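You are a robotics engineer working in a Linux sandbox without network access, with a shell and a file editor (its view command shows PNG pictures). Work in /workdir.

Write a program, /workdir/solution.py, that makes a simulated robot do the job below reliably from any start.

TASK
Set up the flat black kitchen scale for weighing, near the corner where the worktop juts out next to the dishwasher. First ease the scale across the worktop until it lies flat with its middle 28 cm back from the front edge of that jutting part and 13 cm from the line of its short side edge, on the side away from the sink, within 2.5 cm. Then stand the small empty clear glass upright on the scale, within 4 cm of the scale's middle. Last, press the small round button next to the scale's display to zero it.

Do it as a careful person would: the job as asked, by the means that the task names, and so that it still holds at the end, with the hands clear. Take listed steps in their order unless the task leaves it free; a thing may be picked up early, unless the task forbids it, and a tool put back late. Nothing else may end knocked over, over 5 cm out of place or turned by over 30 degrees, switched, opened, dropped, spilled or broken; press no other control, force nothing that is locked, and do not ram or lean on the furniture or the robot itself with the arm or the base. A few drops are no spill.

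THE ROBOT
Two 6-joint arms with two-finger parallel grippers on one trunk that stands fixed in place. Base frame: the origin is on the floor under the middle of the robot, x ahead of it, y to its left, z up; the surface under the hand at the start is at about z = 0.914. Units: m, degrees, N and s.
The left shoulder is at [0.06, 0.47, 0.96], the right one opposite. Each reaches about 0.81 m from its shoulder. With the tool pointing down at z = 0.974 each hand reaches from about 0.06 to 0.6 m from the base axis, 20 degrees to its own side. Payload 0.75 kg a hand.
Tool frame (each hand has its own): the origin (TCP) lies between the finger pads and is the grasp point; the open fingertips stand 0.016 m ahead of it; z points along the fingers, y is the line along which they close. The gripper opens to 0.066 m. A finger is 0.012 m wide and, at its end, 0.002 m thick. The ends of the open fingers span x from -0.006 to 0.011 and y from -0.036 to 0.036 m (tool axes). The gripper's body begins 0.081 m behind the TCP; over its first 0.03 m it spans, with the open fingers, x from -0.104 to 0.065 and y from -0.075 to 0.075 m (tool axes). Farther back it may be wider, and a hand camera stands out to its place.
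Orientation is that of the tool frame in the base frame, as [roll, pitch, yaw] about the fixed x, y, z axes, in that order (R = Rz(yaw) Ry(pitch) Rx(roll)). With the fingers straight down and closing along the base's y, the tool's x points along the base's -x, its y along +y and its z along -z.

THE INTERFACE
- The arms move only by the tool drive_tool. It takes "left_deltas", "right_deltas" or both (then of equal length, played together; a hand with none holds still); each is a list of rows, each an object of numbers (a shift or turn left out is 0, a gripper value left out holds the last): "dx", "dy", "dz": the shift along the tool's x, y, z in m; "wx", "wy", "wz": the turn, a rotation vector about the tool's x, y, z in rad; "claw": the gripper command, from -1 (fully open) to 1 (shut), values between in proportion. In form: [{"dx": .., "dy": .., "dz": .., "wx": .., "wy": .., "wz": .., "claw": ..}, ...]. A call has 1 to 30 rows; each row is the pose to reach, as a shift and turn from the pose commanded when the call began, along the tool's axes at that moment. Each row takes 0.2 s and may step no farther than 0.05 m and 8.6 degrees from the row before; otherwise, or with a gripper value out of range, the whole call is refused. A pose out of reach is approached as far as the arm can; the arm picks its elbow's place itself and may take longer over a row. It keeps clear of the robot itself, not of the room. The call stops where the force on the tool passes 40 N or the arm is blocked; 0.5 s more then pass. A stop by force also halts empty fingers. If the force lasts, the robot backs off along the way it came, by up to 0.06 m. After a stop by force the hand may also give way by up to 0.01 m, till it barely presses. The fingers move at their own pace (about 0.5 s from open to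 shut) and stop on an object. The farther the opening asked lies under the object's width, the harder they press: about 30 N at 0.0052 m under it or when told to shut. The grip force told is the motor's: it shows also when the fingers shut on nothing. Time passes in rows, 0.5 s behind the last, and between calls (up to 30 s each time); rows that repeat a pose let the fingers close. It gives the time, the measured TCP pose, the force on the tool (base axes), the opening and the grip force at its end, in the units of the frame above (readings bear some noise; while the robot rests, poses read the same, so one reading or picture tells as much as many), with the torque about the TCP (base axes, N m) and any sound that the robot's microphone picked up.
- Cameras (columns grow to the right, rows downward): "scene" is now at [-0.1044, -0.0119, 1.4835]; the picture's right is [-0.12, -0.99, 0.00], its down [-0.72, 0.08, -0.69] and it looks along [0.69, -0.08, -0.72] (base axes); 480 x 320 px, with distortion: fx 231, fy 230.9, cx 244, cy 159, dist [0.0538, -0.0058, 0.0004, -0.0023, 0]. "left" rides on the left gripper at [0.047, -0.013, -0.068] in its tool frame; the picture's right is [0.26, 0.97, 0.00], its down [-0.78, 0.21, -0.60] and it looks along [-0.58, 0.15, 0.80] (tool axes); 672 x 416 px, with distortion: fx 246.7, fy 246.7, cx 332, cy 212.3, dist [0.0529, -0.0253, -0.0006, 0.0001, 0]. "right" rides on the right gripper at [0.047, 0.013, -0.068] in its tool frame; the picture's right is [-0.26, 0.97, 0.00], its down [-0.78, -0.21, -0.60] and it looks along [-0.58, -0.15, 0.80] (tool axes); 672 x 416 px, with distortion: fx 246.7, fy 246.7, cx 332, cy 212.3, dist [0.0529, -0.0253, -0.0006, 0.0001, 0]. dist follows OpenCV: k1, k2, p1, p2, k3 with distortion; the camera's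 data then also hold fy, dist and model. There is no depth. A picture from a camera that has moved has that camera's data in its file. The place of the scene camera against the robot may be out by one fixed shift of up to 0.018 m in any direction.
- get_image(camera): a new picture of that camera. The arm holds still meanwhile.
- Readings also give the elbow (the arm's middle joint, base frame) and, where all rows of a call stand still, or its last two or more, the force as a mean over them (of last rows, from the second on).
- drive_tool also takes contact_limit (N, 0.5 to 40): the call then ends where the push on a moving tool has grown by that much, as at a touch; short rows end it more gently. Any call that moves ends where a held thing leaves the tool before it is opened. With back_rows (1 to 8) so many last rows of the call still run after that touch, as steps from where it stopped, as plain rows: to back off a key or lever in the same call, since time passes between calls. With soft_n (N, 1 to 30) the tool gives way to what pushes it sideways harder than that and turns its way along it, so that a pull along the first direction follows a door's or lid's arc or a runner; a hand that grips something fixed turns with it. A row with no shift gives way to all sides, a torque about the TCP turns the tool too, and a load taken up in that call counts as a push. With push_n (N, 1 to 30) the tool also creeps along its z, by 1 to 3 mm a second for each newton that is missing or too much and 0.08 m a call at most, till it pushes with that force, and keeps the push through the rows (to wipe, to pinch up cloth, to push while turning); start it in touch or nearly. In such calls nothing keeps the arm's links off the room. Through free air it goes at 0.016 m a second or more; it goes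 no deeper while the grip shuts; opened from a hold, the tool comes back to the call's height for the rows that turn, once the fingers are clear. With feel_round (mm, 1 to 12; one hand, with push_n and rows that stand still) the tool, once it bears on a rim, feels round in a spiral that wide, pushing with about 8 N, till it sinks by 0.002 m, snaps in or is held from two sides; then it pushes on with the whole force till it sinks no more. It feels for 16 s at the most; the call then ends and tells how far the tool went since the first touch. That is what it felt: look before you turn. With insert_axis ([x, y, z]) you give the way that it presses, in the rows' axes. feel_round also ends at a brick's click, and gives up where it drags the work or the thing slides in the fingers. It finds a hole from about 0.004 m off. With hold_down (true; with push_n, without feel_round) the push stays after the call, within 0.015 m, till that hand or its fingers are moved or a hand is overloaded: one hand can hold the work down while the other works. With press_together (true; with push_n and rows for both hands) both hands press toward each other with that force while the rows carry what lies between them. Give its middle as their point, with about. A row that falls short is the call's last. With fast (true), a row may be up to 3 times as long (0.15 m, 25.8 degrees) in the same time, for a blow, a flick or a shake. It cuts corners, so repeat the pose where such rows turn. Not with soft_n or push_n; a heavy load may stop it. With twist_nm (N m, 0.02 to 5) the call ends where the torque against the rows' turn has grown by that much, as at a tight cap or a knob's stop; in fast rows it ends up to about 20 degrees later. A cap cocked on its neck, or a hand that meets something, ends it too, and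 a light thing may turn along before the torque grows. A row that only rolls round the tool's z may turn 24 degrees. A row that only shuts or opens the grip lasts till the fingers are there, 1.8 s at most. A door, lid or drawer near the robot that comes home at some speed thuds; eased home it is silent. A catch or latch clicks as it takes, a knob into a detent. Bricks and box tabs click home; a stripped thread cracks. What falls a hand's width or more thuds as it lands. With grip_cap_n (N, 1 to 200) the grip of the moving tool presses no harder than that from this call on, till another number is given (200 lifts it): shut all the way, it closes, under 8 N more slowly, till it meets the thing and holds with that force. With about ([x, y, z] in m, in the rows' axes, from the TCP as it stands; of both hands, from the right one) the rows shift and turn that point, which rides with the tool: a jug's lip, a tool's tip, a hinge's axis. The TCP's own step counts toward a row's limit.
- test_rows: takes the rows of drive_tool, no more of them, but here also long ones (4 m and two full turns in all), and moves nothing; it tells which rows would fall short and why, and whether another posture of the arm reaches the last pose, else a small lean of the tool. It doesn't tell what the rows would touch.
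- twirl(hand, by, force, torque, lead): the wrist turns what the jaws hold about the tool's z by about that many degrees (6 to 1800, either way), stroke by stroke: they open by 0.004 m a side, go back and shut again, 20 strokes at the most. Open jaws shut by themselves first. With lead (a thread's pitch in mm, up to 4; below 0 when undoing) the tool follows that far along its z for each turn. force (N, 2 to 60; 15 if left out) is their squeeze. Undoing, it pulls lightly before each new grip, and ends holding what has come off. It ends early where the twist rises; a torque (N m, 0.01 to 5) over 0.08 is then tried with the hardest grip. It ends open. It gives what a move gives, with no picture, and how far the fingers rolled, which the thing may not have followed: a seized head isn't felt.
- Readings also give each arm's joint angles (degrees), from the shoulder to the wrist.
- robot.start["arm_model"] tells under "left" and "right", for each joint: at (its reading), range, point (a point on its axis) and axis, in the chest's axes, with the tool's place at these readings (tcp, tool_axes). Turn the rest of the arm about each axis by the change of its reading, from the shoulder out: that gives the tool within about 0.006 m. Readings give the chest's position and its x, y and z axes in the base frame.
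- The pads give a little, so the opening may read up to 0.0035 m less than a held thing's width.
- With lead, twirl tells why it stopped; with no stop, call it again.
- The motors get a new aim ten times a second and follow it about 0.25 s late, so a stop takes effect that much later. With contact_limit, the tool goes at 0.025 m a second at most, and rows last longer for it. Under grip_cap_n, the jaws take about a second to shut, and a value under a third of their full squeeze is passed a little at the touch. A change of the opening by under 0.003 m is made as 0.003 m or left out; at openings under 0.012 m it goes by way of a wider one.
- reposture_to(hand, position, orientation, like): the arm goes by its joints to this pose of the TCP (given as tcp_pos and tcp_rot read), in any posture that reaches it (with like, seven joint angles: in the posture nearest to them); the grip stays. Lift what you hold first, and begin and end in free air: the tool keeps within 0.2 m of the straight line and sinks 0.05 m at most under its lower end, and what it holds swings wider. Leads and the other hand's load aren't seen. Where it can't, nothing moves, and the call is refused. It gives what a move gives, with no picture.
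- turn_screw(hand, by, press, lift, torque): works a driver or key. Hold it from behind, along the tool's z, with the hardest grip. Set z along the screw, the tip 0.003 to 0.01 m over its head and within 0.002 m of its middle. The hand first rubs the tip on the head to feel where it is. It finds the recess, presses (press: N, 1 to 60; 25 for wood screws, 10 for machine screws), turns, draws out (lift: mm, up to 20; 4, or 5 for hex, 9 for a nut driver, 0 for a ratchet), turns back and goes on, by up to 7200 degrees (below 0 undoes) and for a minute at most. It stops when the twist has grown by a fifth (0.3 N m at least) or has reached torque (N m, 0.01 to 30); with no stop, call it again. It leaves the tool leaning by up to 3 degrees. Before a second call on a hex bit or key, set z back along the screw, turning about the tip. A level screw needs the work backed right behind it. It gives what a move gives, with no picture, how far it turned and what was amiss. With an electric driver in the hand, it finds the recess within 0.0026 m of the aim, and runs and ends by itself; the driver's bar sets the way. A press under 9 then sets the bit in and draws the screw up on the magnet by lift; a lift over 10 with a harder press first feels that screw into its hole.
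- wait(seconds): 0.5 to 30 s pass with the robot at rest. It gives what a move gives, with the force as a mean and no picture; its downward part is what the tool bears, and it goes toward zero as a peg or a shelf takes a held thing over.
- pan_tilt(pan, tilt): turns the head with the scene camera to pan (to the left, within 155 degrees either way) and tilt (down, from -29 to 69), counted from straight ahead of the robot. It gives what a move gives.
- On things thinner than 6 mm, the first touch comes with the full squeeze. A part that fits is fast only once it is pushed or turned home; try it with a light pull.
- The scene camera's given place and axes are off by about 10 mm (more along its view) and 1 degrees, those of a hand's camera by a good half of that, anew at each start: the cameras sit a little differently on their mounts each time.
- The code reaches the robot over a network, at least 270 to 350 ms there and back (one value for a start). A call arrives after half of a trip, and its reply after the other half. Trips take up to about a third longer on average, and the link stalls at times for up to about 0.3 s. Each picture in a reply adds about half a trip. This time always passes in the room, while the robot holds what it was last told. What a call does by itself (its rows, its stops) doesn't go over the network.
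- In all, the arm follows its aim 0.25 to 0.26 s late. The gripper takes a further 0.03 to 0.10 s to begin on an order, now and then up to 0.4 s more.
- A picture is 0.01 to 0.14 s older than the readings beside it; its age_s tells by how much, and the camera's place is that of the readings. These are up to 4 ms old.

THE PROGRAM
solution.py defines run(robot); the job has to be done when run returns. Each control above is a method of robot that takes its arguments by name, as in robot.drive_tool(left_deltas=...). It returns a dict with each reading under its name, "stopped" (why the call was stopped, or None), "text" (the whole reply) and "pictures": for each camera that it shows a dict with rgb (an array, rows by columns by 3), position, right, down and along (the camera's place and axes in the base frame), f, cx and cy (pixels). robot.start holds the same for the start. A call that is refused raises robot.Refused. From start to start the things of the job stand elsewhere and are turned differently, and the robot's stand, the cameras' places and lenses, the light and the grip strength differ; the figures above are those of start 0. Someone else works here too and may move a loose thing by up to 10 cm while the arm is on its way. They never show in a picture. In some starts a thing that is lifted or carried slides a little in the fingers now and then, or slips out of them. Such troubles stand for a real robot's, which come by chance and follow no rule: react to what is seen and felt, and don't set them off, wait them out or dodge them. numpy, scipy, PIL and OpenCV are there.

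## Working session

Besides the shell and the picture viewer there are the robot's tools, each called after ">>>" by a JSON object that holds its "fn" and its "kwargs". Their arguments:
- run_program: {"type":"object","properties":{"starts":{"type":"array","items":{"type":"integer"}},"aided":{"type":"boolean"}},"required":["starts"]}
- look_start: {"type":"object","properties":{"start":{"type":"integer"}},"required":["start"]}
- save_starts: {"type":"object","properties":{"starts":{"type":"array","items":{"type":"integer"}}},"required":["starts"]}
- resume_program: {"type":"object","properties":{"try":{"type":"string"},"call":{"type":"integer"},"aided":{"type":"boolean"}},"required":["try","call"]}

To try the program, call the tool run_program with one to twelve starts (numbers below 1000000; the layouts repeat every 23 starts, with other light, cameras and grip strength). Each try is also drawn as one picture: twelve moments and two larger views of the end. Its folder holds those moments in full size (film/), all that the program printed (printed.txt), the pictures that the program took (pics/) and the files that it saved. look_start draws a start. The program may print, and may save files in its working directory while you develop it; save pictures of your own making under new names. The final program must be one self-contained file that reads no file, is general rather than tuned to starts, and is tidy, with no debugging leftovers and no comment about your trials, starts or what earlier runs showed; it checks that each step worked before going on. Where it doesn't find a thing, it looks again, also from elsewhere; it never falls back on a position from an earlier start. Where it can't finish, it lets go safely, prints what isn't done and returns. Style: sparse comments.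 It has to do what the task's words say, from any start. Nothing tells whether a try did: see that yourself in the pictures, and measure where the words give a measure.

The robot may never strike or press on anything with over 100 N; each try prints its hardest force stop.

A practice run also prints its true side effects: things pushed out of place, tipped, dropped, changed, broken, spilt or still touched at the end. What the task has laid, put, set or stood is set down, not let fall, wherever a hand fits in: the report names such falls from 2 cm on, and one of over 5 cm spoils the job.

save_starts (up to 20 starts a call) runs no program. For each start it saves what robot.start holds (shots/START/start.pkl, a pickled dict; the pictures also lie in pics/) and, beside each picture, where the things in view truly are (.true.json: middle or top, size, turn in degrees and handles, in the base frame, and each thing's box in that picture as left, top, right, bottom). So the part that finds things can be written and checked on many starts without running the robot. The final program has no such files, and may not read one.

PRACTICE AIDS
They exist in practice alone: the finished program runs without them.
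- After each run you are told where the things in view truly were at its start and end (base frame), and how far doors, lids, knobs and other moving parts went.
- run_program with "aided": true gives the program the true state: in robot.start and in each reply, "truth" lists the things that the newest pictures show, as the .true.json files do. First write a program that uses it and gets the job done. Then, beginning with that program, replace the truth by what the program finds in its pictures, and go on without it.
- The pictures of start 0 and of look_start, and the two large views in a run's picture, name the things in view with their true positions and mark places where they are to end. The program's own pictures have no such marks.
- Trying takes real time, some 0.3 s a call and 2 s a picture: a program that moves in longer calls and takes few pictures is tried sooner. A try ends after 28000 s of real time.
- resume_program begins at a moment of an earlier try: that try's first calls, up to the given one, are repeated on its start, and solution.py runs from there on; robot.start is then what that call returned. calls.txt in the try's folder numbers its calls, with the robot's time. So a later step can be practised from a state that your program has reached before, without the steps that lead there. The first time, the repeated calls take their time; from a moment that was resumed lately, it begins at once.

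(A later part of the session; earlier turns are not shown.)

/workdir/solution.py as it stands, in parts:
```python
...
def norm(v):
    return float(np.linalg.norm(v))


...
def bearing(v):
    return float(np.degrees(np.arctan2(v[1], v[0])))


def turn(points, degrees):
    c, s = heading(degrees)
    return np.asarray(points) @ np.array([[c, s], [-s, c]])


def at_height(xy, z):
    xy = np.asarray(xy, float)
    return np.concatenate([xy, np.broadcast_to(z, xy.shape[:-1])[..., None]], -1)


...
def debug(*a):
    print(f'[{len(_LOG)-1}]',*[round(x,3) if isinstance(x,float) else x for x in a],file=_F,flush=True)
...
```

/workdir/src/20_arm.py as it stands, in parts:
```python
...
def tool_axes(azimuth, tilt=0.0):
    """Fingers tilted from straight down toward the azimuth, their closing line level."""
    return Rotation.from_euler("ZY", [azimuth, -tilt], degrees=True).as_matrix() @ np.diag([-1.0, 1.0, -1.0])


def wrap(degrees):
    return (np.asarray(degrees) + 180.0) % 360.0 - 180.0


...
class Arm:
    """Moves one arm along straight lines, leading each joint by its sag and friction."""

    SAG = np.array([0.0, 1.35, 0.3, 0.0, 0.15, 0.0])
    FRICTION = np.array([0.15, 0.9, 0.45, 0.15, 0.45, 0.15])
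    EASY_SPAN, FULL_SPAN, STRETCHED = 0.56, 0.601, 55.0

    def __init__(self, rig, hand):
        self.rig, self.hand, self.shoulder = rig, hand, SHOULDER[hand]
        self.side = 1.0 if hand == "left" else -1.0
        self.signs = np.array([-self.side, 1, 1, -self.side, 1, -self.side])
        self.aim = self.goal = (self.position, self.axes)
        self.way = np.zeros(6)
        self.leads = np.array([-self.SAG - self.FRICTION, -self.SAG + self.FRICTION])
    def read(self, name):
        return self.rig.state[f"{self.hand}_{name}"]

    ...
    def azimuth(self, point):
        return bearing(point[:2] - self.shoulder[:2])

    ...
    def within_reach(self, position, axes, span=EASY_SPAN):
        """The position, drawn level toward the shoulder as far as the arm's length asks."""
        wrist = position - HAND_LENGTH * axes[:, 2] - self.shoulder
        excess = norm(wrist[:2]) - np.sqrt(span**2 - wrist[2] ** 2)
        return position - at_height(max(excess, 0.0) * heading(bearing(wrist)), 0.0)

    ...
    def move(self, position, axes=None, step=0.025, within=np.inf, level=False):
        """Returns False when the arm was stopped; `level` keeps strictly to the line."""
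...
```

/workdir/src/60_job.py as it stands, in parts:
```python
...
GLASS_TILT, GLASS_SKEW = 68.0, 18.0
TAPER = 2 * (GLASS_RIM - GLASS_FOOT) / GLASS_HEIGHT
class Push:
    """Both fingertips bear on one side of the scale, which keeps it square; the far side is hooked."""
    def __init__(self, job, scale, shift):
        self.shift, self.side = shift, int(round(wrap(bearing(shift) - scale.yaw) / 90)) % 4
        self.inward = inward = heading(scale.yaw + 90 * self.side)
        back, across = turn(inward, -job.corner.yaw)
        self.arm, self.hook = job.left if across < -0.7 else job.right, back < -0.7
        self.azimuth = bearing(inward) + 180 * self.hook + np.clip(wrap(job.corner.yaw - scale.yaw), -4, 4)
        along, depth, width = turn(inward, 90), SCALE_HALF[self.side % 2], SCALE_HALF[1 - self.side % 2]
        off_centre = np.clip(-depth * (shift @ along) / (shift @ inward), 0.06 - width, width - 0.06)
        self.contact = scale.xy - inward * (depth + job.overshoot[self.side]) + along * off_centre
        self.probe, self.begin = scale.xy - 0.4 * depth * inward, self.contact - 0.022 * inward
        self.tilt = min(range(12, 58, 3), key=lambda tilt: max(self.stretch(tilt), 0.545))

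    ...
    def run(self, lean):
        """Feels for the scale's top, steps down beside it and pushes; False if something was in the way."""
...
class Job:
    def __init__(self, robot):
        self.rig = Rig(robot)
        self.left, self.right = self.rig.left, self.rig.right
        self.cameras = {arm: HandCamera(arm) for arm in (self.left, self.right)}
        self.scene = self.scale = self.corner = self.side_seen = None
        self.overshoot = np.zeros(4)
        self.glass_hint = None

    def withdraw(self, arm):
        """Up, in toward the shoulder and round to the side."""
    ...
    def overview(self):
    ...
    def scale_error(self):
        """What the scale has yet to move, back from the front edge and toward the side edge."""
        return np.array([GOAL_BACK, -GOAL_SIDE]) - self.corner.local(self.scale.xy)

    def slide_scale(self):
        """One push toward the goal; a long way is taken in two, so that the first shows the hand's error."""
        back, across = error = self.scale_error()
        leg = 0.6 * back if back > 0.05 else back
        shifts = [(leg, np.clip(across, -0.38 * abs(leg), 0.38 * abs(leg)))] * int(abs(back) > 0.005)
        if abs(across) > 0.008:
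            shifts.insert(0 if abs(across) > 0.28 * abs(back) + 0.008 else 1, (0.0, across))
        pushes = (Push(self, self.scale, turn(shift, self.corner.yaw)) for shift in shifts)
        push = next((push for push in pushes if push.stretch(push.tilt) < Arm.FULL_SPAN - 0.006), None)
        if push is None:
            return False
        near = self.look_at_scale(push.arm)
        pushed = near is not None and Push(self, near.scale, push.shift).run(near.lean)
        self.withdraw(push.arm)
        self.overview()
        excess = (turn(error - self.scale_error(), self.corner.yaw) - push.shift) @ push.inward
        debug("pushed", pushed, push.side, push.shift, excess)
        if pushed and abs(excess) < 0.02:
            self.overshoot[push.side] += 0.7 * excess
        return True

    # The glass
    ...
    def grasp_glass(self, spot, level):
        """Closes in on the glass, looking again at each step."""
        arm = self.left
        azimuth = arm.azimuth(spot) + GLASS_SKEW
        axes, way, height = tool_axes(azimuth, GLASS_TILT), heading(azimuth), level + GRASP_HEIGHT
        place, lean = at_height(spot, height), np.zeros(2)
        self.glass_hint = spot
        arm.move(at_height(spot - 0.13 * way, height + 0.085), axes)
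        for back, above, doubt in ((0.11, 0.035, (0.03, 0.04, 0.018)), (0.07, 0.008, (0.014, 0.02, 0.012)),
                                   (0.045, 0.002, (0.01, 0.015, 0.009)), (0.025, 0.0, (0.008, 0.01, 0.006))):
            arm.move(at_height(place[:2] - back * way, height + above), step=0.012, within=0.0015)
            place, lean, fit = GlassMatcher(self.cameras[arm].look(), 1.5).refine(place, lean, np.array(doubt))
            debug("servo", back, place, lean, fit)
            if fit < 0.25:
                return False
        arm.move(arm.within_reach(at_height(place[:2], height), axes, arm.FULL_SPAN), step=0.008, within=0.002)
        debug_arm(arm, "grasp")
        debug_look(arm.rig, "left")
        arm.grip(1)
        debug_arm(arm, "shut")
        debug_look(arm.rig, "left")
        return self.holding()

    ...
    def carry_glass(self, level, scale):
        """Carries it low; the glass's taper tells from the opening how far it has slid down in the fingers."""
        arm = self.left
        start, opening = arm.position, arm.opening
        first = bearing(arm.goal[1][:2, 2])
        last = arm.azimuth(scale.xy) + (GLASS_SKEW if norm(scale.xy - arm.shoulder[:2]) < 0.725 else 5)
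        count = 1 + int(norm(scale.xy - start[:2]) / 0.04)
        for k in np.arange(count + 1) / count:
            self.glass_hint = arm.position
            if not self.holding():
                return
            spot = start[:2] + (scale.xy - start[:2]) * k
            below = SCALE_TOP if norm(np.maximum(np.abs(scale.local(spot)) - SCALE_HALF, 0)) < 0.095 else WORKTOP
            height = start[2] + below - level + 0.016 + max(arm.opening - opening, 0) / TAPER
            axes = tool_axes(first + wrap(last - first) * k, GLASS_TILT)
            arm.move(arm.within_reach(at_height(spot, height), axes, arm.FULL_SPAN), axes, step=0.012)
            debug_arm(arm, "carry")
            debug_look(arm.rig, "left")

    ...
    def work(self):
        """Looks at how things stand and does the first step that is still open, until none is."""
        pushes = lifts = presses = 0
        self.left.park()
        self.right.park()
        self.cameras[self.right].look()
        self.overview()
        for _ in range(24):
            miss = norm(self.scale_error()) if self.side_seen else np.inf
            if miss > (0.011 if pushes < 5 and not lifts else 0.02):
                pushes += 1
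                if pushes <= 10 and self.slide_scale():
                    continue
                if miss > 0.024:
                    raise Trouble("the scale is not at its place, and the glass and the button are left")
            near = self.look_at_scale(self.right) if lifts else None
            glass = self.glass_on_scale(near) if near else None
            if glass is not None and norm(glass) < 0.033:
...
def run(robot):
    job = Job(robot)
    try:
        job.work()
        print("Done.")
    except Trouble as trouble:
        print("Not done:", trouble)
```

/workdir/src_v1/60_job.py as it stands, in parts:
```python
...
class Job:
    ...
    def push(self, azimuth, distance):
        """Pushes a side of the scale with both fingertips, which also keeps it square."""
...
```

```bash
cd /workdir && cat src/30_view.py src/40_scale.py
```

```text
# ---------------------------------------------------------------- cameras

class View:
    """A picture and the place of its camera."""

    def __init__(self, picture):
        self.rgb = np.asarray(picture["rgb"], np.float32)
        self.position = np.array(picture["position"], float)
        self.axes = Rotation.from_matrix(np.array([picture[k] for k in ("right", "down", "along")], float).T).as_matrix()
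        self.focal = np.array([picture["f"], picture.get("fy", picture["f"])], float)
        self.centre = np.array([picture["cx"], picture["cy"]], float)
        self.dist = np.array(picture.get("dist", np.zeros(5)), float)
        self.hidden = np.zeros(self.rgb.shape[:2], np.float32)

    def moved(self, shift, twist=(0, 0, 0)):
        view = copy.copy(self)
        view.position = self.position + shift
        view.axes = Rotation.from_rotvec(twist).as_matrix() @ self.axes
        return view

    def distort(self, x, y):
        k1, k2, p1, p2, k3 = self.dist
        r2 = np.minimum(x * x + y * y, 3.0)
        gain = 1 + r2 * (k1 + r2 * (k2 + r2 * k3))
        return np.stack([x * gain + 2 * p1 * x * y + p2 * (r2 + 2 * x * x),
                         y * gain + 2 * p2 * x * y + p1 * (r2 + 2 * y * y)], -1)

    def project(self, points):
        local = (points - self.position) @ self.axes
        depth = np.maximum(local[..., 2], 1e-4)
        x, y = (np.clip(local[..., k] / depth, -4, 4) for k in (0, 1))
        return self.distort(x, y) * self.focal + self.centre

    def onto(self, pixels, z):
        """Where the pixels' rays meet the level z."""
        seen = (np.asarray(pixels, float) - self.centre) / self.focal
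        flat = seen
        for _ in range(6):
            flat = flat + seen - self.distort(flat[..., 0], flat[..., 1])
        rays = at_height(flat, 1.0) @ self.axes.T
        return self.position[:2] + rays[..., :2] * ((z - self.position[2]) / rays[..., 2])[..., None]

    def sample(self, image, points):
        """The image at these points in space; nan where they are out of sight."""
        pixels = self.project(points)
        where = [pixels[..., 1], pixels[..., 0]]
        values = ndimage.map_coordinates(image, where, order=1, cval=np.nan)
        return np.where(ndimage.map_coordinates(self.hidden, where, order=0, cval=1) > 0, np.nan, values)

    def light(self, blur=0.6):
        return cv2.GaussianBlur(self.rgb.mean(2), (0, 0), blur)


def grid(*axes):
    return np.stack(np.meshgrid(*axes, indexing="ij"), -1)


def span(half, step):
    count = int(round(half / step))
    return np.arange(-count, count + 1) * step


def climb(score, start, halves, steps, rounds=2):
    """Best point of a grid, then of ever finer grids round it."""
    best, halves, steps = np.array(start, float), np.array(halves, float), np.array(steps, float)
    for _ in range(rounds + 1):
        points = best + grid(*map(span, halves, steps)).reshape(-1, len(best))
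        scores = np.concatenate([score(points[k:k + 4000]) for k in range(0, len(points), 4000)])
        best, top = points[np.argmax(scores)], float(scores.max())
        halves, steps = np.minimum(halves, 1.2 * steps), 0.4 * steps
    return best, top


def finger_outline():
    """Points on the open fingers' outline and its outward normals, in tool axes."""
    points, normals = [], []
    for side in (-1, 1):
        upper, lower = np.array([-0.001, side * 0.033, FINGERTIP]), np.array([0.011, side * 0.033, FINGERTIP])
        corners = np.array([upper + [-0.008, side * 0.0018, -0.028], upper, lower, lower + [0.002, side * 0.0145, -0.018]])
        for a, b, count in zip(corners, corners[1:], (12, 6, 12)):
            normal = np.cross(b - a, a - [0.047, 0.0, -0.068])
            normal *= np.sign(normal @ ((a + b) / 2 - corners.mean(0))) / norm(normal)
            points.append(a + (b - a) * (np.arange(count)[:, None] + 0.5) / count)
            normals.append(np.tile(normal, (count, 1)))
    return np.vstack(points), np.vstack(normals)


class HandCamera:
    """A hand's camera, placed on its mount by where it sees the open fingers."""

    def __init__(self, arm):
        self.arm, self.shift, self.fit = arm, np.zeros(3), 0.0

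    def calibrate(self, view):
        points, normals = finger_outline()
        light = np.log(view.light(1.0) + 15)
        position, axes = self.arm.position, self.arm.axes

        def contrast(shifts, gap):
            outside, inside = (view.sample(light, position + (points + k * normals - shifts[:, None]) @ axes.T)
                               for k in (gap, -gap))
            return np.nan_to_num(np.clip(outside - inside, -0.3, 0.9)).mean(1)

        shift, _ = climb(lambda s: contrast(s, 0.002), np.zeros(3), [0.018] * 3, [0.002] * 3, 0)
        shift, fit = climb(lambda s: contrast(s, 0.0007), shift, [0.0028] * 3, [0.0007] * 3, 1)
        if fit > self.fit:
            self.shift, self.fit = shift, fit

    def look(self):
        arm = self.arm
        view = View(arm.rig.picture(arm.hand))
        half = arm.opening / 2
        if half > 0.0322 and self.fit < 0.75:
            self.calibrate(view)
        view = view.moved(arm.axes @ self.shift)
        for side in (-1, 1):
            hull = np.array([[x, side * (half + y), z] for z, xs, ys in (
                (FINGERTIP + 0.001, (-0.003, 0.013), (-0.002, 0.004)),
                (-0.012, (-0.012, 0.017), (-0.002, 0.027)),
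                (-0.045, (-0.03, 0.02), (-0.002, 0.045))) for x in xs for y in ys])
            pixels = view.project(arm.position + hull @ arm.axes.T)
            cv2.fillConvexPoly(view.hidden, cv2.convexHull(np.int32(pixels)), 1.0)
        return view


# ---------------------------------------------------------------- seeing the scale and the worktop

class Frame:
    """A place and a turn on the worktop."""

    def __init__(self, xy, yaw):
        self.xy, self.yaw = np.array(xy, float), float(yaw)

    def out(self, local):
        return self.xy + turn(local, self.yaw)

    def local(self, xy):
        return turn(np.asarray(xy) - self.xy, -self.yaw)


class Edge:
    """A straight level edge, given by its frame's axis across it; `rise` says which side is bright."""

    def __init__(self, axis, offset, stretch, z, rise, pieces=6):
        self.axis, self.offset, self.stretch, self.z, self.rise, self.pieces = axis, offset, stretch, z, rise, pieces

    def spots(self, along, across):
        pair = np.broadcast_arrays(self.offset + across, along)
        return np.stack(pair[::-1] if self.axis else pair, -1)

    def trace(self, view, light, frame, window):
        """Pixels of the sharpest step near the edge, one for each piece that shows one."""
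        margin = 10
        across = span(window + 0.0005 * margin, 0.0005)
        along = np.linspace(*self.stretch, self.pieces * 8).reshape(self.pieces, 8)
        values = view.sample(light, at_height(frame.out(self.spots(along[..., None], across)), self.z)).mean(1)
        found = []
        for piece, row in zip(along.mean(1), values):
            if np.isnan(row).any():
                continue
            step = self.rise * (np.roll(row, -2) - np.roll(row, 2))[margin:-margin]
            peak = int(np.argmax(step))
            dark, bright = (row[peak:peak + margin - 2].mean(), row[peak + margin + 3:peak + 2 * margin + 1].mean())[::self.rise]
            if 0 < peak < len(step) - 1 and bright > 1.15 * dark + 3:
                near = slice(max(peak - 5, 0), peak + 6)
                weight = np.maximum(step[near] - 0.6 * step[peak], 0) + 1e-9
                found.append(self.spots(piece, np.average(across[margin:-margin][near], weights=weight)))
        return view.project(at_height(frame.out(np.reshape(found, (-1, 2))), self.z))

    def misfit(self, view, frame, pixels):
        """In pixels; bright things spill a little over dark ones."""
        spots = frame.local(view.onto(pixels, self.z))
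        nudged = at_height(frame.out(spots + 0.001 * np.eye(2)[self.axis]), self.z)
        return (spots[:, self.axis] - self.offset) * np.linalg.norm(view.project(nudged) - pixels, axis=1) / 0.001 + 0.3 * self.rise


def display_edges(view, scale):
    return [Edge(axis, DISPLAY[axis] + side * DISPLAY_HALF[axis],
                 DISPLAY[1 - axis] + np.array([-1, 1]) * (DISPLAY_HALF[1 - axis] - 0.004), SCALE_TOP, -side, 2 if axis else 4)
            for axis in (0, 1) for side in (-1, 1)]


def scale_edges(view, scale):
    eye, edges = scale.local(view.position[:2]), display_edges(view, scale)
    for axis in (0, 1):
        for side in (-1, 1):
            wall_in_view = side * eye[axis] > SCALE_HALF[axis]
            stretch = np.array([-1, 1]) * (SCALE_HALF[1 - axis] - 0.02)
            edges.append(Edge(axis, side * SCALE_HALF[axis], stretch, SCALE_TOP - PLATE * wall_in_view, side, 8))
    return edges


def spot_scale(view, around, reach, yaws):
    """The best match for the outline of a black slab with a lit display."""
    step, band = 0.004, 0.014
    light = view.light()
    spots = grid(span(SCALE_HALF[0] + band, step), span(SCALE_HALF[1] + band, step))
    beyond_slab, beyond_display = (np.abs(spots) - SCALE_HALF).max(-1), (np.abs(spots - DISPLAY) - DISPLAY_HALF).max(-1)
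    outside, inside = beyond_slab > 0.001, (beyond_slab < -0.001) & (beyond_slab > -band) & (beyond_display > 0)
    lit, bezel = beyond_display < 0, (beyond_display > 0.004) & (beyond_display < 0.011)
    slab, display = (np.float32(bright / bright.sum() - dark / dark.sum()) for bright, dark in ((outside, inside), (lit, bezel)))
    field = grid(span(reach + SCALE_HALF[0] + band, step), span(reach + SCALE_HALF[1] + band, step))
    level = np.nanpercentile(view.sample(light, at_height(around + field, SCALE_TOP)), 75)
    best = (0.25, None)
    for yaw in yaws:
        frame = Frame(around, yaw)
        flat = view.sample(light, at_height(frame.out(field), SCALE_TOP)) / level
        flat = np.float32(np.nan_to_num((np.clip(flat, 0.3, 0.8) - 0.3) / 0.5, nan=0.4))
        match = cv2.matchTemplate(flat, slab, cv2.TM_CCORR)
        match += 0.4 * ndimage.maximum_filter(cv2.matchTemplate(flat, display, cv2.TM_CCORR), 3)
        row, column = np.unravel_index(np.argmax(match), match.shape)
        if match[row, column] > best[0]:
            best = (float(match[row, column]), Frame(frame.out(field[row, column] - spots[0, 0]), yaw))
    return best[1]


def corrected(view, correction):
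    """The view from a camera that stands higher (m) and leans about x and y (degrees)."""
    return view.moved(correction[0] * UP, np.radians([correction[1], correction[2], 0.0]))


def fit_edges(view, correction, frames, edges_of, doubt, windows):
    """Fits the camera's correction and the frames to the edges in the picture.

    Gives these and, for each frame, the share of its edges' pieces that fit.
    """
    light = view.light()
    x = np.concatenate([correction] + [[*f.xy, f.yaw] for f in frames])
    first = np.concatenate([np.zeros(3), x[3:]])
    slack = np.concatenate([doubt] + [[0.05, 0.05, 10.0]] * len(frames))

    def unpack(x):
        return corrected(view, x), [Frame(part[:2], part[2]) for part in x[3:].reshape(-1, 3)]

    def misfits(x):
        seen, placed = unpack(x)
        return [edge.misfit(seen, placed[k], pixels) for k, edge, pixels in traced]

    def residuals(x):
        scaled = np.concatenate(misfits(x)) / 0.5
        return np.concatenate([np.sign(scaled) * np.sqrt(np.log1p(scaled**2)), (x - first) / slack])

    for window in windows:
        seen, placed = unpack(x)
        traced = [(k, edge, edge.trace(seen, light, frame, window))
                  for k, frame in enumerate(placed) for edge in edges_of[k](seen, frame)]
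        x = least_squares(residuals, x, x_scale=slack, max_nfev=30).x
    shares = [sum(np.sum(np.abs(m) < 1.5) for (j, _, _), m in zip(traced, misfits(x)) if j == k)
              / sum(edge.pieces for j, edge, _ in traced if j == k) for k in range(len(frames))]
    return x[:3], unpack(x)[1], shares


def fit_scale(view, around, reach, yaws, guesses, edges, doubt, windows):
    """Fits the scale from each guess of the camera's correction; gives the best correction, scale and share."""
    fits = []
    for guess in guesses:
        rough = spot_scale(corrected(view, guess), around, reach, yaws)
        if rough is not None:
            correction, (scale,), (share,) = fit_edges(view, guess, [rough], [edges], doubt, windows)
            fits.append((correction, scale, share))
            if share > 0.8:
                break
    return max(fits, key=lambda fit: fit[2], default=(None, None, 0.0))


def spot_front_edge(view, light, scale):
    """The top of the jutting part's front edge, as a frame on it, from the stretch beyond the scale."""
    across, along = np.arange(-0.46, -0.02, 0.002), np.arange(-0.42, -0.14, 0.004)
    best = (0.0, None)
    for yaw in span(16, 1):
        frame = Frame(scale.xy, yaw)
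        values = np.ma.masked_invalid(view.sample(light, at_height(frame.out(grid(across, along)), WORKTOP))).mean(1).filled(np.nan)
        top, face, behind, below = (np.interp(across + d, across, values) for d in (0.004, -0.004, 0.03, -0.04))
        score = np.nan_to_num(top - face) * (top > 0.7 * behind) * (behind > 0.7 * top) * (below < 0.6 * top)
        if score.max() > best[0]:
            best = (score.max(), Frame(frame.out([across[np.argmax(score)], 0.0]), yaw))
    return best[1]


def spot_side_edge(view, light, front, scale):
    """The jutting part's corner, and whether the scale leaves the side edge in view."""
    across = np.arange(-0.1, 0.4, 0.002)
    spots = front.out(grid(np.arange(0.02, 0.105, 0.004), across))
    values = view.sample(light, at_height(spots, WORKTOP))
    covered = np.zeros(values.shape, bool)
    for z in (WORKTOP, SCALE_TOP):
        local = scale.local(view.onto(view.project(at_height(spots, WORKTOP)), z))
        covered |= (np.abs(local) < SCALE_HALF + 0.004).all(-1)
    level = np.nanmedian(view.sample(light, at_height(front.out(grid(np.arange(0.02, 0.1, 0.004), np.arange(-0.3, -0.14, 0.004))), WORKTOP)))
    steps = ndimage.uniform_filter1d(np.nan_to_num(values), 4, axis=1)
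    inner, outer = np.roll(steps, 3, axis=1), np.roll(steps, -3, axis=1)
    beyond = np.roll(ndimage.uniform_filter1d(np.nan_to_num(values), 20, axis=1), -13, axis=1)
    free = ndimage.maximum_filter1d(covered, 11, axis=1) == 0
    votes = (np.clip((inner - outer) / level, 0, 1) * (free & (inner > 0.5 * level) & (beyond < 0.5 * inner)))[:, 10:-25].sum(0)
    if votes.max() > 2.5:
        return Frame(front.out([0.0, across[10 + np.argmax(votes)]]), front.yaw), True
    return Frame(front.out([0.0, front.local(scale.xy)[1] + SCALE_HALF[1] + 0.005]), front.yaw), False


def survey(view):
    """From the scene camera: the corrected view, the scale, the corner and whether its side edge was seen."""
    doubt = [0.015, 1.2, 1.2]
    correction, scale, share = fit_scale(view, np.array([0.45, -0.1]), 0.3, np.arange(-180, 180, 6),
                                         [(lift, 0, 0) for lift in (0, -0.025, 0.025, -0.045)],
                                         scale_edges, doubt, (0.012, 0.007, 0.005))
    if share < 0.6:
        return None
    seen, light = corrected(view, correction), view.light()
    front = spot_front_edge(seen, light, scale)
    if front is None:
        return None
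    corner, side_seen = spot_side_edge(seen, light, front, scale)

    def worktop_edges(seen, frame):
        clear = min(frame.local(scale.xy)[1] - 0.13, -0.03) if frame.local(scale.xy)[0] < 0.17 else -0.03
        edges = [Edge(0, 0.0, (-0.5, clear), WORKTOP, 1, 14), Edge(0, 0.0, (-0.5, clear), WORKTOP - SLAB, 1, 14)]
        if side_seen:
            edges.append(Edge(1, 0.0, (0.02, 0.105), WORKTOP, -1, 6))
        return edges

    correction, (scale, corner), shares = fit_edges(view, correction, [scale, corner], [scale_edges, worktop_edges],
                                                    doubt, (0.008, 0.005))
    return (corrected(view, correction), scale, corner, side_seen) if min(shares) > 0.6 else None


class CloseUp:
    """The scale as a hand's camera shows it, in the terms of that arm's readings.

    `lean` turns the tool's read axes into its true ones, and `lift` is how far it truly stands above its reading.
    With the lean known from an earlier look, the display alone is enough.
    """

    def __init__(self, camera, expected, lean=None):
        arm, view = camera.arm, camera.look()
        if lean is None:
            start, guesses = view, [(0, 0, 0)] + [(0, *3.5 * heading(way)) for way in range(0, 360, 90)]
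            fit = fit_scale(start, expected.xy, 0.14, expected.yaw + span(21, 3), guesses,
                            scale_edges, [0.007, 4.0, 4.0], (0.014, 0.008, 0.004, 0.003))
        else:
            start = view.moved(0, Rotation.from_matrix(lean).as_rotvec())
            fit = fit_scale(start, expected.xy, 0.04, expected.yaw + span(9, 3), [(lift, 0, 0) for lift in (0, 0.01, -0.01)],
                            display_edges, [0.01, 0.5, 0.5], (0.007, 0.004, 0.002))
        correction, self.seen, self.share = fit
        self.found = self.share > 0.4
        if not self.found:
            return
        self.view = corrected(start, correction)
        lean = self.view.axes @ view.axes.T
        tcp = self.view.position + lean @ (arm.position - view.position)
        slew = float(np.clip(wrap(expected.yaw - self.seen.yaw), -9, 9))
        self.lean = Rotation.from_euler("z", slew, degrees=True).as_matrix() @ lean
        self.lift = float(tcp[2] - arm.position[2])
        self.scale = Frame(arm.position[:2] + turn(self.seen.xy - tcp[:2], slew), self.seen.yaw + slew)

    def shows_zero(self):
        """A reading of one digit, as "0 g", takes up about two fifths of the display."""
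        step = 0.0004
        spots = DISPLAY + grid(span(DISPLAY_HALF[0] - 0.003, step), span(DISPLAY_HALF[1] - 0.003, step))
        light = self.view.sample(self.view.light(0.4), at_height(self.seen.out(spots), SCALE_TOP))
        inked = np.flatnonzero((light < 0.7 * np.percentile(light, 80)).sum(0) > 6)
        debug("ink", len(inked) and step * np.ptp(inked))
        return len(inked) > 0 and 0.015 < step * np.ptp(inked) < 0.033
```

```bash
cd /workdir && cat src/50_glass.py dev/hooks.py dev/build.sh dev/show.py dev/lib.py; ls runs; grep -n GRASP_HEIGHT src/*
```

```text
# ---------------------------------------------------------------- seeing the glass

GRASP_HEIGHT = 0.047


def glass_radius(height):
    return GLASS_FOOT + (GLASS_RIM - GLASS_FOOT) * height / GLASS_HEIGHT


class GlassMatcher:
    """Scores places for the glass by the green tint that ends at its outline.

    A place is the point of the glass's axis at grasp height and, if given, its lean sideways and away.
    """

    def __init__(self, view, blur):
        self.view = view
        red, green, blue = np.moveaxis(np.log(cv2.GaussianBlur(view.rgb, (0, 0), blur) + 14), -1, 0)
        self.tint, self.blue, self.light = 1.7 * green - red - 0.7 * blue, blue - green, green

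    def frames(self, places):
        middle = places[:, None, :3]
        up = np.broadcast_to(UP, middle.shape)
        side = np.cross(up, middle - self.view.position)
        side /= np.linalg.norm(side, axis=-1, keepdims=True)
        if places.shape[1] > 3:
            up = up + places[:, 3, None, None] * side + places[:, 4, None, None] * np.cross(side, up)
            side = np.cross(up, middle - self.view.position)
            side /= np.linalg.norm(side, axis=-1, keepdims=True)
        return middle, side, np.cross(side, up), up

    def outline(self, places):
        """Points of the outline, its outward normals and each point's weight."""
        middle, side, away, up = self.frames(places)
        heights = np.tile(np.linspace(0.012, 0.07, 10), 2)[:, None]
        sides = np.repeat([-1.0, 1.0], 10)[:, None]
        distance = np.linalg.norm((middle - self.view.position)[..., :2], axis=-1, keepdims=True)
        radii = glass_radius(heights) / np.sqrt(1 - np.minimum(glass_radius(heights) / distance, 0.6) ** 2)
        points = [middle + up * (heights - GRASP_HEIGHT) + side * sides * radii]
        normals, weights = [side * sides], [np.ones(20)]
        for height, face, weight in ((0.008, -1, 1.0), (GLASS_HEIGHT, -1, 0.4), (GLASS_HEIGHT, 1, 0.6)):
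            across, deep = heading(90 + np.linspace(-55, 55, 7))[..., None]
            arc = middle + up * (height - GRASP_HEIGHT) + glass_radius(height) * (side * across + away * deep * face)
            normal = np.cross(side * deep - away * across * face, arc - self.view.position)
            normal *= np.sign(normal[..., 2:] * (height - GRASP_HEIGHT)) / np.linalg.norm(normal, axis=-1, keepdims=True)
            points.append(arc)
            normals.append(normal)
            weights.append(np.full(7, weight))
        return np.concatenate(points, 1), np.concatenate(normals, 1), np.concatenate(weights)

    def edges(self, places, gap):
        points, normals, weights = self.outline(places)
        step = self.view.sample(self.tint, points - gap * normals) - self.view.sample(self.tint, points + gap * normals)
        return np.nan_to_num(np.maximum(np.tanh(step / 0.1), -0.3), nan=0.2) @ weights / weights.sum()

    def body(self, places, ground):
        """From 0 to 1: how much of the lower half is tinted worktop, and neither dark nor blue."""
        middle, side, _, up = self.frames(places)
        across, heights = grid(np.array([-0.014, 0.0, 0.014]), np.array([0.012, 0.024, 0.036])).reshape(-1, 2).T[..., None]
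        points = middle + side * across + up * (heights - GRASP_HEIGHT)
        tint, blue, light = (self.view.sample(image, points) - level
                             for image, level in zip((self.tint, self.blue, self.light), ground))
        return (np.nan_to_num(np.clip(tint / 0.06, 0, 1)) * (blue < 0.14) * (light > -0.65)).mean(1)

    def search(self, around, reach, level=WORKTOP):
        """The best place on the worktop within reach of a spot, and its score."""
        patch = at_height(around + grid(span(0.12, 0.008), span(0.12, 0.008)), WORKTOP)
        light = self.view.sample(self.light, patch)
        if np.isnan(light).mean() > 0.9:
            return None, 0.0
        patch = patch[light > np.nanpercentile(light, 75) - 0.5]
        ground = [np.nanmedian(self.view.sample(image, patch)) for image in (self.tint, self.blue, self.light)]
        return climb(lambda places: self.edges(places, 0.005) * self.body(places, ground) ** 2,
                     at_height(around, level + GRASP_HEIGHT), [reach, reach, 0.01], [0.005, 0.005, 0.01], 1)

    def search_scale(self, scale):
        """The best place on the scale's top, in the scale's axes, and its score."""
        return climb(lambda spots: self.edges(at_height(scale.out(spots), SCALE_TOP + GRASP_HEIGHT), 0.004),
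                     [0, 0], SCALE_HALF, [0.004, 0.004], 1)

    def refine(self, place, lean, doubt):
        """The place and lean near a known one; doubt is the reach sideways, away and up."""
        _, side, away, _ = (v[0, 0] for v in self.frames(place[None]))
        basis = np.array([side, away, UP])

        def score(offsets, gap):
            places = np.concatenate([place + offsets[:, :3] @ basis, offsets[:, 3:]], 1)
            stray = np.concatenate([offsets[:, :3] / doubt, (offsets[:, 3:] - lean) / 0.08], 1)
            return self.edges(places, gap) - 0.02 * (stray**2).sum(1)

        offset, _ = climb(lambda o: score(o, 0.004), [0, 0, 0, *lean], [*doubt, 0, 0], [0.002, 0.005, 0.003, 1, 1], 0)
        offset, fit = climb(lambda o: score(o, 0.0025), offset, [0.003, 0.008, 0.004, 0.07, 0.05],
                            [0.0015, 0.004, 0.002, 0.035, 0.05], 2)
        return place + offset[:3] @ basis, offset[3:], fit


import pickle as _pk
_LOG=[]; _TRUTH={}; _TAG=['']
_call=Rig.call
def _logged(self,name,**a):
    r=_call(self,name,**a)
    for t in r.get('truth') or []: _TRUTH[t['name']]=t
    if name=='get_image':
        c=a['camera']
        _LOG.append(dict(tag=_TAG[0],cam=c,pic=r['pictures'][c],truth=dict(_TRUTH),read={k:v for k,v in self.state.items() if k not in('pictures','truth','arm_model')}))
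        _pk.dump(_LOG[-1],open(f'log{len(_LOG)-1:03d}.pkl','wb'))
        if _tr()!=_SEEN[0]: _SEEN[0]=_tr(); debug('   TRUTH',c,_tr())
    else:
        x=[l for l in r['text'].split('\n') if not l.startswith(('left_','right_','chest','head','clock','left joints','right joints','stops so far'))]
        if x: debug('   !',r.get('clock'),name,' | '.join(x)[:260])
    return r
Rig.call=_logged
def brief(a,tag=''):
    print(f"{tag:7s} t{a.rig.state['clock']:6.1f}",a.position,'e',np.round((a.position-a.goal[0])*1000).astype(int),'q',a.joints.round().astype(int),'F',np.round(a.read('contact_force')).astype(int),'w',a.read('gripper_width'))
def snap(rig,cam,tag):
    _TAG[0]=tag; return rig.picture(cam)
np.set_printoptions(precision=4,suppress=True,linewidth=170)
_F=open('dbg.txt','w')
def debug(*a):
    print(f'[{len(_LOG)-1}]',*[round(x,3) if isinstance(x,float) else x for x in a],file=_F,flush=True)
def debug_arm(a,tag):
    debug(f"{tag:6s} t{a.rig.state['clock']:6.1f}",a.position,'e',np.round((a.position-a.goal[0])*1000).astype(int),'q',a.joints.round().astype(int),'F',np.round(a.read('contact_force')).astype(int),'w',a.read('gripper_width'))
def _tr():
    return ' '.join(f"{k.split()[-1]}{np.round(_TRUTH[k]['centre'],3)}y{_TRUTH[k]['yaw']:.0f}t{_TRUTH[k]['tilt']}" for k in ('kitchen scale','juice glass') if k in _TRUTH)
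_SEEN=['']
def debug_look(rig,cam): rig.picture(cam)
_LAG=open('lag.txt','w'); _learn=Arm.learn
def _l2(self):
    print(self.side,*self.joints.round(1),*(self.solve(*self.aim)-self.solve(self.position,self.axes)).round(2),*self.way.round(1),*((self.position-self.goal[0])*1000).round(1),*np.round(self.read('contact_force')),self.opening,file=_LAG,flush=True); _learn(self)
Arm.learn=_l2
cd /workdir; cat src/*.py dev/hooks.py "$@" > solution.py
exec(open('/workdir/dev/lib.py').read())
L=load(sys.argv[1])
idx=[int(a) for a in sys.argv[2:]] or range(len(L))
ims=[]
for i in idx:
    e=L[i]; im=e['pic']['rgb']
    if e['cam']!='scene': im=im[::-1,::-1]
    im=cv2.resize(np.ascontiguousarray(im),(672,416) if e['cam']!='scene' else (624,416),interpolation=cv2.INTER_CUBIC)
    im=cv2.copyMakeBorder(im,0,0,0,672-im.shape[1],cv2.BORDER_CONSTANT)
    cv2.putText(im,f"{i} {e['cam']} {e['tag']}",(3,15),0,0.5,(255,0,0),1); ims.append(im)
if len(ims)%2: ims.append(ims[0]*0)
cv2.imwrite('/workdir/pics/v.png',np.vstack([np.hstack(ims[i:i+2]) for i in range(0,len(ims),2)])[:,:,::-1])
import pickle,sys,json,glob,time
exec(''.join(open(f).read() for f in sorted(glob.glob('/workdir/src/*.py'))))
np.set_printoptions(precision=4,suppress=True,linewidth=170)
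def truth(s):
    T={}
    for c in ['scene','left','right']:
        for t in json.load(open(f'/workdir/shots/{s}/pics/000_{c}.true.json'))['things']: T[t['name']]=t
    return T
class FakeRig:
    def __init__(s,e): s.state=e['read']; s.e=e
    def picture(s,c): return s.e['pic']
def handview(e,cam=None):
    a=Arm(FakeRig(e),e['cam']); c=HandCamera(a)
    if cam: c.shift,c.fit=cam.shift,cam.fit
    return c.look(),c,a
def flat(view,frame,hx,hy,step,z):
    uv=view.project(at_height(frame.out(grid(-span(hx,step),-span(hy,step))),z)).astype(np.float32)
    im=view.rgb.copy(); im[...,0]+=view.hidden*50
    return cv2.remap(np.clip(im,0,255).astype(np.uint8),uv[...,0],uv[...,1],cv2.INTER_CUBIC)
def load(run):
    import os
    if not os.path.exists(run): run=glob.glob(f'/workdir/runs/{int(run):03d}_*')[0]
    if os.path.exists(run+'/log.pkl'): return pickle.load(open(run+'/log.pkl','rb'))
    return [pickle.load(open(f,'rb')) for f in sorted(glob.glob(run+'/log*.pkl'))]
002_start1
004_start0
005_start0
006_start14
006_start5
007_start14
007_start5
008_start0
009_start0
010_start0
011_start0
012_start0
013_start5
014_start5
015_start5
016_start5
src/50_glass.py:3:GRASP_HEIGHT = 0.047
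src/50_glass.py:39:        points = [middle + up * (heights - GRASP_HEIGHT) + side * sides * radii]
src/50_glass.py:43:            arc = middle + up * (height - GRASP_HEIGHT) + glass_radius(height) * (side * across + away * deep * face)
src/50_glass.py:45:            normal *= np.sign(normal[..., 2:] * (height - GRASP_HEIGHT)) / np.linalg.norm(normal, axis=-1, keepdims=True)
src/50_glass.py:60:        points = middle + side * across + up * (heights - GRASP_HEIGHT)
src/50_glass.py:74:                     at_height(around, level + GRASP_HEIGHT), [reach, reach, 0.01], [0.005, 0.005, 0.01], 1)
src/50_glass.py:78:        return climb(lambda spots: self.edges(at_height(scale.out(spots), SCALE_TOP + GRASP_HEIGHT), 0.004),
src/60_job.py:147:        axes, way, height = tool_axes(azimuth, GLASS_TILT), heading(azimuth), level + GRASP_HEIGHT
src/60_job.py:192:            arm.feel_down(WORKTOP + GRASP_HEIGHT - 0.02)
```

```bash
cd /workdir && grep -v -e "\] push " -e felt -e "\] top" -e begin runs/016_start5/dbg.txt | cut -c1-220; ls runs/016_start5 | head -30; ls runs/016_start5/*.png
```

```text
[0]    TRUTH right scale[ 0.459 -0.079  0.923]y-90t0 glass[0.633 0.206 0.952]y-122t0
[1] scale error [ 0.142  -0.0374] [ 0.4612 -0.0678] 0.134 -1.049 False
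[2] close right 0.705 (array([ 0.4621, -0.0776]), 0.0038, array([ 3.8,  1.8, -4.1])) [-0.0104  0.0011  0.0124] 0.865
[2] tilt 12 0.54
[3]    TRUTH scene scale[ 0.546 -0.11   0.923]y-92t0 glass[0.633 0.206 0.952]y-122t0
[3] scale error [ 0.0563 -0.012 ] [ 0.5449 -0.1052] -1.586 -0.441 True
[3] pushed True 0 [ 0.0846 -0.0339] 0.001
[4] close right 0.659 (array([ 0.5477, -0.1071]), 0.0052, array([ 3.9,  1.6, -3.8])) [-0.0104  0.0011  0.0124] 0.865
[4] tilt 24 0.538
[5]    TRUTH scene scale[ 0.581 -0.113  0.923]y-91t0 glass[0.633 0.206 0.952]y-122t0
[5] scale error [ 0.0227 -0.0105] [ 0.5765 -0.1065] -0.725 -0.5 True
[5] pushed True 0 [ 0.0337 -0.0122] -0.0
[6] close right 0.659 (array([ 0.582 , -0.1103]), 0.0066, array([ 3.9,  1.7, -3.6])) [-0.0104  0.0011  0.0124] 0.865
[6] tilt 30 0.542
[7]    TRUTH scene scale[ 0.596 -0.115  0.923]y-89t0 glass[0.633 0.206 0.952]y-122t0
[7] scale error [ 0.0077 -0.0082] [ 0.5914 -0.1104] 1.053 -0.392 True
[7] pushed True 0 [ 0.0227 -0.0088] -0.008
[8] close right 0.636 (array([ 0.5968, -0.112 ]), 0.0069, array([ 3.8,  1.6, -3.6])) [-0.0104  0.0011  0.0124] 0.865
[8] tilt 33 0.542
[9]    TRUTH scene scale[ 0.608 -0.116  0.923]y-91t0 glass[0.633 0.206 0.952]y-122t0
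[9] scale error [-0.0034 -0.008 ] [ 0.6003 -0.1114] -0.316 -0.293 True
[9] pushed True 0 [ 0.0077 -0.003 ] 0.003
[10] close left 0.682 (array([ 0.6096, -0.1173]), -0.0013, array([ 3.1, -1.9, -2.4])) [-0.0073  0.006   0.0059] 0.731
[10] hint [0.6393 0.2122 0.957 ] 0.335
[11] glass [0.6323 0.2052 0.965 ] 0.571
[12] servo 0.11 [0.6242 0.2038 0.9558] [0.035 0.008] 0.467
[13] servo 0.07 [0.6283 0.2059 0.9513] [0.049 0.038] 0.483
[14] servo 0.045 [0.6274 0.2068 0.9523] [0.084 0.046] 0.477
[15] servo 0.025 [0.6281 0.2068 0.9542] [0.0812 0.058 ] 0.463
[15] grasp  t 258.1 [0.6283 0.2059 0.9596] e [ 0 -1 -1] q [ -32   29   92  107   24 -119] F [-13   6   3] w 0.066
[16] shut   t 260.7 [0.6292 0.206  0.9593] e [ 1 -1 -2] q [ -32   30   92  107   24 -119] F [-12   7   3] w 0.056
[17]    TRUTH left scale[ 0.608 -0.116  0.923]y-91t0 glass[0.633 0.206 0.953]y-121t2
[17] carry  t 262.5 [0.6301 0.2058 0.9672] e [ 1  0 -8] q [ -32   29   91  102   23 -113] F [  0  -2 -10] w 0.056
[18]    TRUTH left scale[ 0.608 -0.116  0.923]y-91t0 glass[0.634 0.207 0.96 ]y-122t3
[18] carry  t 264.8 [0.6268 0.1705 0.9722] e [ 0  0 -3] q [ -35   30   87   98   23 -108] F [-14   8   1] w 0.056
[19]    TRUTH left scale[ 0.608 -0.116  0.923]y-91t0 glass[0.63  0.171 0.964]y-125t3
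[19] carry  t 267.0 [0.6256 0.1354 0.9748] e [1 1 0] q [ -37   33   83   96   20 -105] F [-13  10   2] w 0.056
[20]    TRUTH left scale[ 0.608 -0.116  0.923]y-91t0 glass[0.629 0.136 0.966]y-129t3
[20] carry  t 269.3 [0.6225 0.098  0.9743] e [ 0  0 -1] q [-39  36  78  91  19 -99] F [-13   9   4] w 0.056
[21]    TRUTH left scale[ 0.608 -0.116  0.923]y-91t0 glass[0.626 0.1   0.966]y-133t3
[21] carry  t 271.7 [0.6195 0.0627 0.9929] e [-1  0  0] q [-41  37  71  74  18 -80] F [-14  13   2] w 0.056
[22]    TRUTH left scale[ 0.608 -0.116  0.923]y-91t0 glass[0.622 0.065 0.982]y-137t4
[22] carry  t 273.9 [0.6187 0.0265 0.9928] e [ 0  0 -1] q [-43  42  63  62  17 -67] F [-13  15   2] w 0.056
[23]    TRUTH left scale[ 0.608 -0.116  0.923]y-91t0 glass[0.621 0.029 0.98 ]y-141t3
[23] carry  t 277.1 [ 0.6152 -0.0082  0.9874] e [-1  1 -6] q [-44  47  54  48  18 -52] F [ 3 -2  3] w 0.056
[24]    TRUTH left scale[ 0.608 -0.116  0.923]y-91t0 glass[ 0.617 -0.005  0.973]y-144t4
[24] carry  t 284.6 [ 0.6129 -0.0449  0.99  ] e [-1  1 -3] q [-46  53  43  33  20 -36] F [-4  5  2] w 0.056
[25]    TRUTH left scale[ 0.608 -0.116  0.923]y-91t0 glass[ 0.613 -0.043  0.973]y-149t4
[25] carry  t 295.4 [ 0.6076 -0.0777  0.9879] e [ 0  0 -5] q [-47  62  25  18  27 -20] F [-5  7  2] w 0.055
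[26]    TRUTH left scale[ 0.608 -0.116  0.923]y-91t0 glass[ 0.606 -0.075  0.972]y-153t5
[26] carry  t 299.1 [ 0.5891 -0.098   0.9929] e [-1 -2  0] q [-49  62  25  14  26 -15] F [-18  26  -3] w 0.055
[27]    TRUTH left scale[ 0.608 -0.116  0.923]y-91t0 glass[ 0.588 -0.095  0.977]y-157t4
[27] down   t 304.0 [ 0.5898 -0.0981  0.9872] e [-1 -2  6] q [-48  61  28  14  23 -16] F [ 18 -25   3] w 0.055
[28]    TRUTH left scale[ 0.608 -0.116  0.923]y-91t0 glass[ 0.589 -0.096  0.971]y-157t3
[29]    TRUTH left scale[ 0.608 -0.116  0.923]y-91t0 glass[ 0.589 -0.093  0.97 ]y-157t0
[30] scale error [-0.0028 -0.0085] [ 0.5967 -0.1105] -0.133 -0.339 True
[31] close right 0.682 (array([ 0.608 , -0.1104]), 0.0073, array([ 3.7,  1.7, -2.9])) [-0.0104  0.0011  0.0124] 0.865
[31] on scale [-0.0216  0.02  ] 0.5
[32] button 0.917 (array([ 0.6068, -0.1142]), 0.00212585045387903, array([ 3.4645,  1.3253, -3.6187]))
[33] button 1.0 (array([ 0.6072, -0.1144]), 0.0023052031141178597, array([ 3.2001,  0.9781, -3.6744]))
[33]    ! 373.8 drive_tool heard: click
[33] press  t 377.1 [ 0.5252 -0.1683  0.9492] e [0 1 9] q [35 34 63 -5 72 26] F [10  6 19] w 0.0
[35] scale error [-0.0025 -0.0081] [ 0.5943 -0.1117] -0.112 -0.233 True
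[36] close right 0.705 (array([ 0.6079, -0.1103]), 0.0071, array([ 3.9,  1.7, -2.9])) [-0.0104  0.0011  0.0124] 0.865
[36] on scale [-0.0216  0.02  ] 0.5
[36] ink 0.03
calls.txt
dbg.txt
film
film.png
lag.txt
log000.pkl
log001.pkl
log002.pkl
log003.pkl
log004.pkl
log005.pkl
log006.pkl
log007.pkl
log008.pkl
log009.pkl
log010.pkl
log011.pkl
log012.pkl
log013.pkl
log014.pkl
log015.pkl
log016.pkl
log017.pkl
log018.pkl
log019.pkl
log020.pkl
log021.pkl
log022.pkl
log023.pkl
log024.pkl
runs/016_start5/film.png
```

```bash
cd /workdir && python3 - <<'E'
import re
def sub(f,a,b):
    s=open(f).read(); assert s.count(a)==1,(f,a,s.count(a)); open(f,'w').write(s.replace(a,b))
J='src/60_job.py'
sub('src/20_arm.py','0.56, 0.601, 55.0','0.56, 0.603, 55.0')
sub('src/40_scale.py','< 0.033','< 0.037')
sub(J,"self.contact = scale.xy - inward * (depth + job.overshoot[self.side]) + along * off_centre","self.contact = scale.xy - inward * depth + along * off_centre")
sub(J,"        self.overshoot = np.zeros(4)\n","")
sub(J,'''        """One push toward the goal; a long way is taken in two, so that the first shows the hand's error."""
        back, across = error = self.scale_error()
        leg = 0.6 * back if back > 0.05 else back
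''','''        """One push toward the goal; a long way is taken in two, with a look between them."""
        back, across = self.scale_error()
        leg = back if self.side_seen and back < 0.1 else 0.6 * back
''')
sub(J,"Arm.FULL_SPAN - 0.006","Arm.FULL_SPAN - 0.008")
sub(J,'''        pushed = near is not None and Push(self, near.scale, push.shift).run(near.lean)
        self.withdraw(push.arm)
        self.overview()
        excess = (turn(error - self.scale_error(), self.corner.yaw) - push.shift) @ push.inward
        debug("pushed", pushed, push.side, push.shift, excess)
        if pushed and abs(excess) < 0.02:
            self.overshoot[push.side] += 0.7 * excess
        return True
''','''        pushed = near is not None and Push(self, near.scale, push.shift).run(near.lean)
        debug("pushed", pushed, push.side, push.shift)
        self.withdraw(push.arm)
        self.overview()
        return True
''')
sub(J,"(0.011 if pushes < 5","(0.013 if pushes < 5")
sub(J,'''            if fit < 0.25:
                return False
        arm.move(arm.within_reach(at_height(place[:2], height), axes''','''            if fit < 0.25:
                return False
        height = np.clip(place[2], height - 0.008, height + 0.008) + 0.003
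        arm.move(arm.within_reach(at_height(place[:2], height), axes''')
sub(J,'''        first = bearing(arm.goal[1][:2, 2])
        last = arm.azimuth(scale.xy) + (GLASS_SKEW if norm(scale.xy - arm.shoulder[:2]) < 0.725 else 5)
''','''        first, distance = bearing(arm.goal[1][:2, 2]), norm(scale.xy - arm.shoulder[:2])
        last = arm.azimuth(scale.xy) + (GLASS_SKEW if distance < 0.725 else 3)
        droop = np.clip((distance - 0.76) * 150, 0, 5)
''')
sub(J,'''level + 0.016 + max(arm.opening - opening, 0) / TAPER
            axes = tool_axes(first + wrap(last - first) * k, GLASS_TILT)
            arm.move(arm.within_reach(at_height(spot, height), axes, arm.FULL_SPAN), axes, step=0.012)
''','''level + 0.014 + 0.01 * k + max(arm.opening - opening, 0) / TAPER
            axes = tool_axes(first + wrap(last - first) * k, GLASS_TILT + droop * k)
            arm.move(arm.within_reach(at_height(spot, height), axes, arm.FULL_SPAN), axes, step=0.012, within=0.02 if k else 0.004)
''')
E
sh dev/build.sh && python3 -c "import ast;ast.parse(open('/workdir/solution.py').read())"
cat > dev/d.sh <<'E'
for r in "$@"; do for d in /workdir/runs/$(printf %03d $r)_*; do echo "== $d"; grep -v -e "\] push " -e felt -e "\] top" -e begin -e "\] tilt" -e servo -e "\] carry" -e "TRUTH left" $d/dbg.txt | cut -c1-150; done; done
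E
```

```text
(no output)
```

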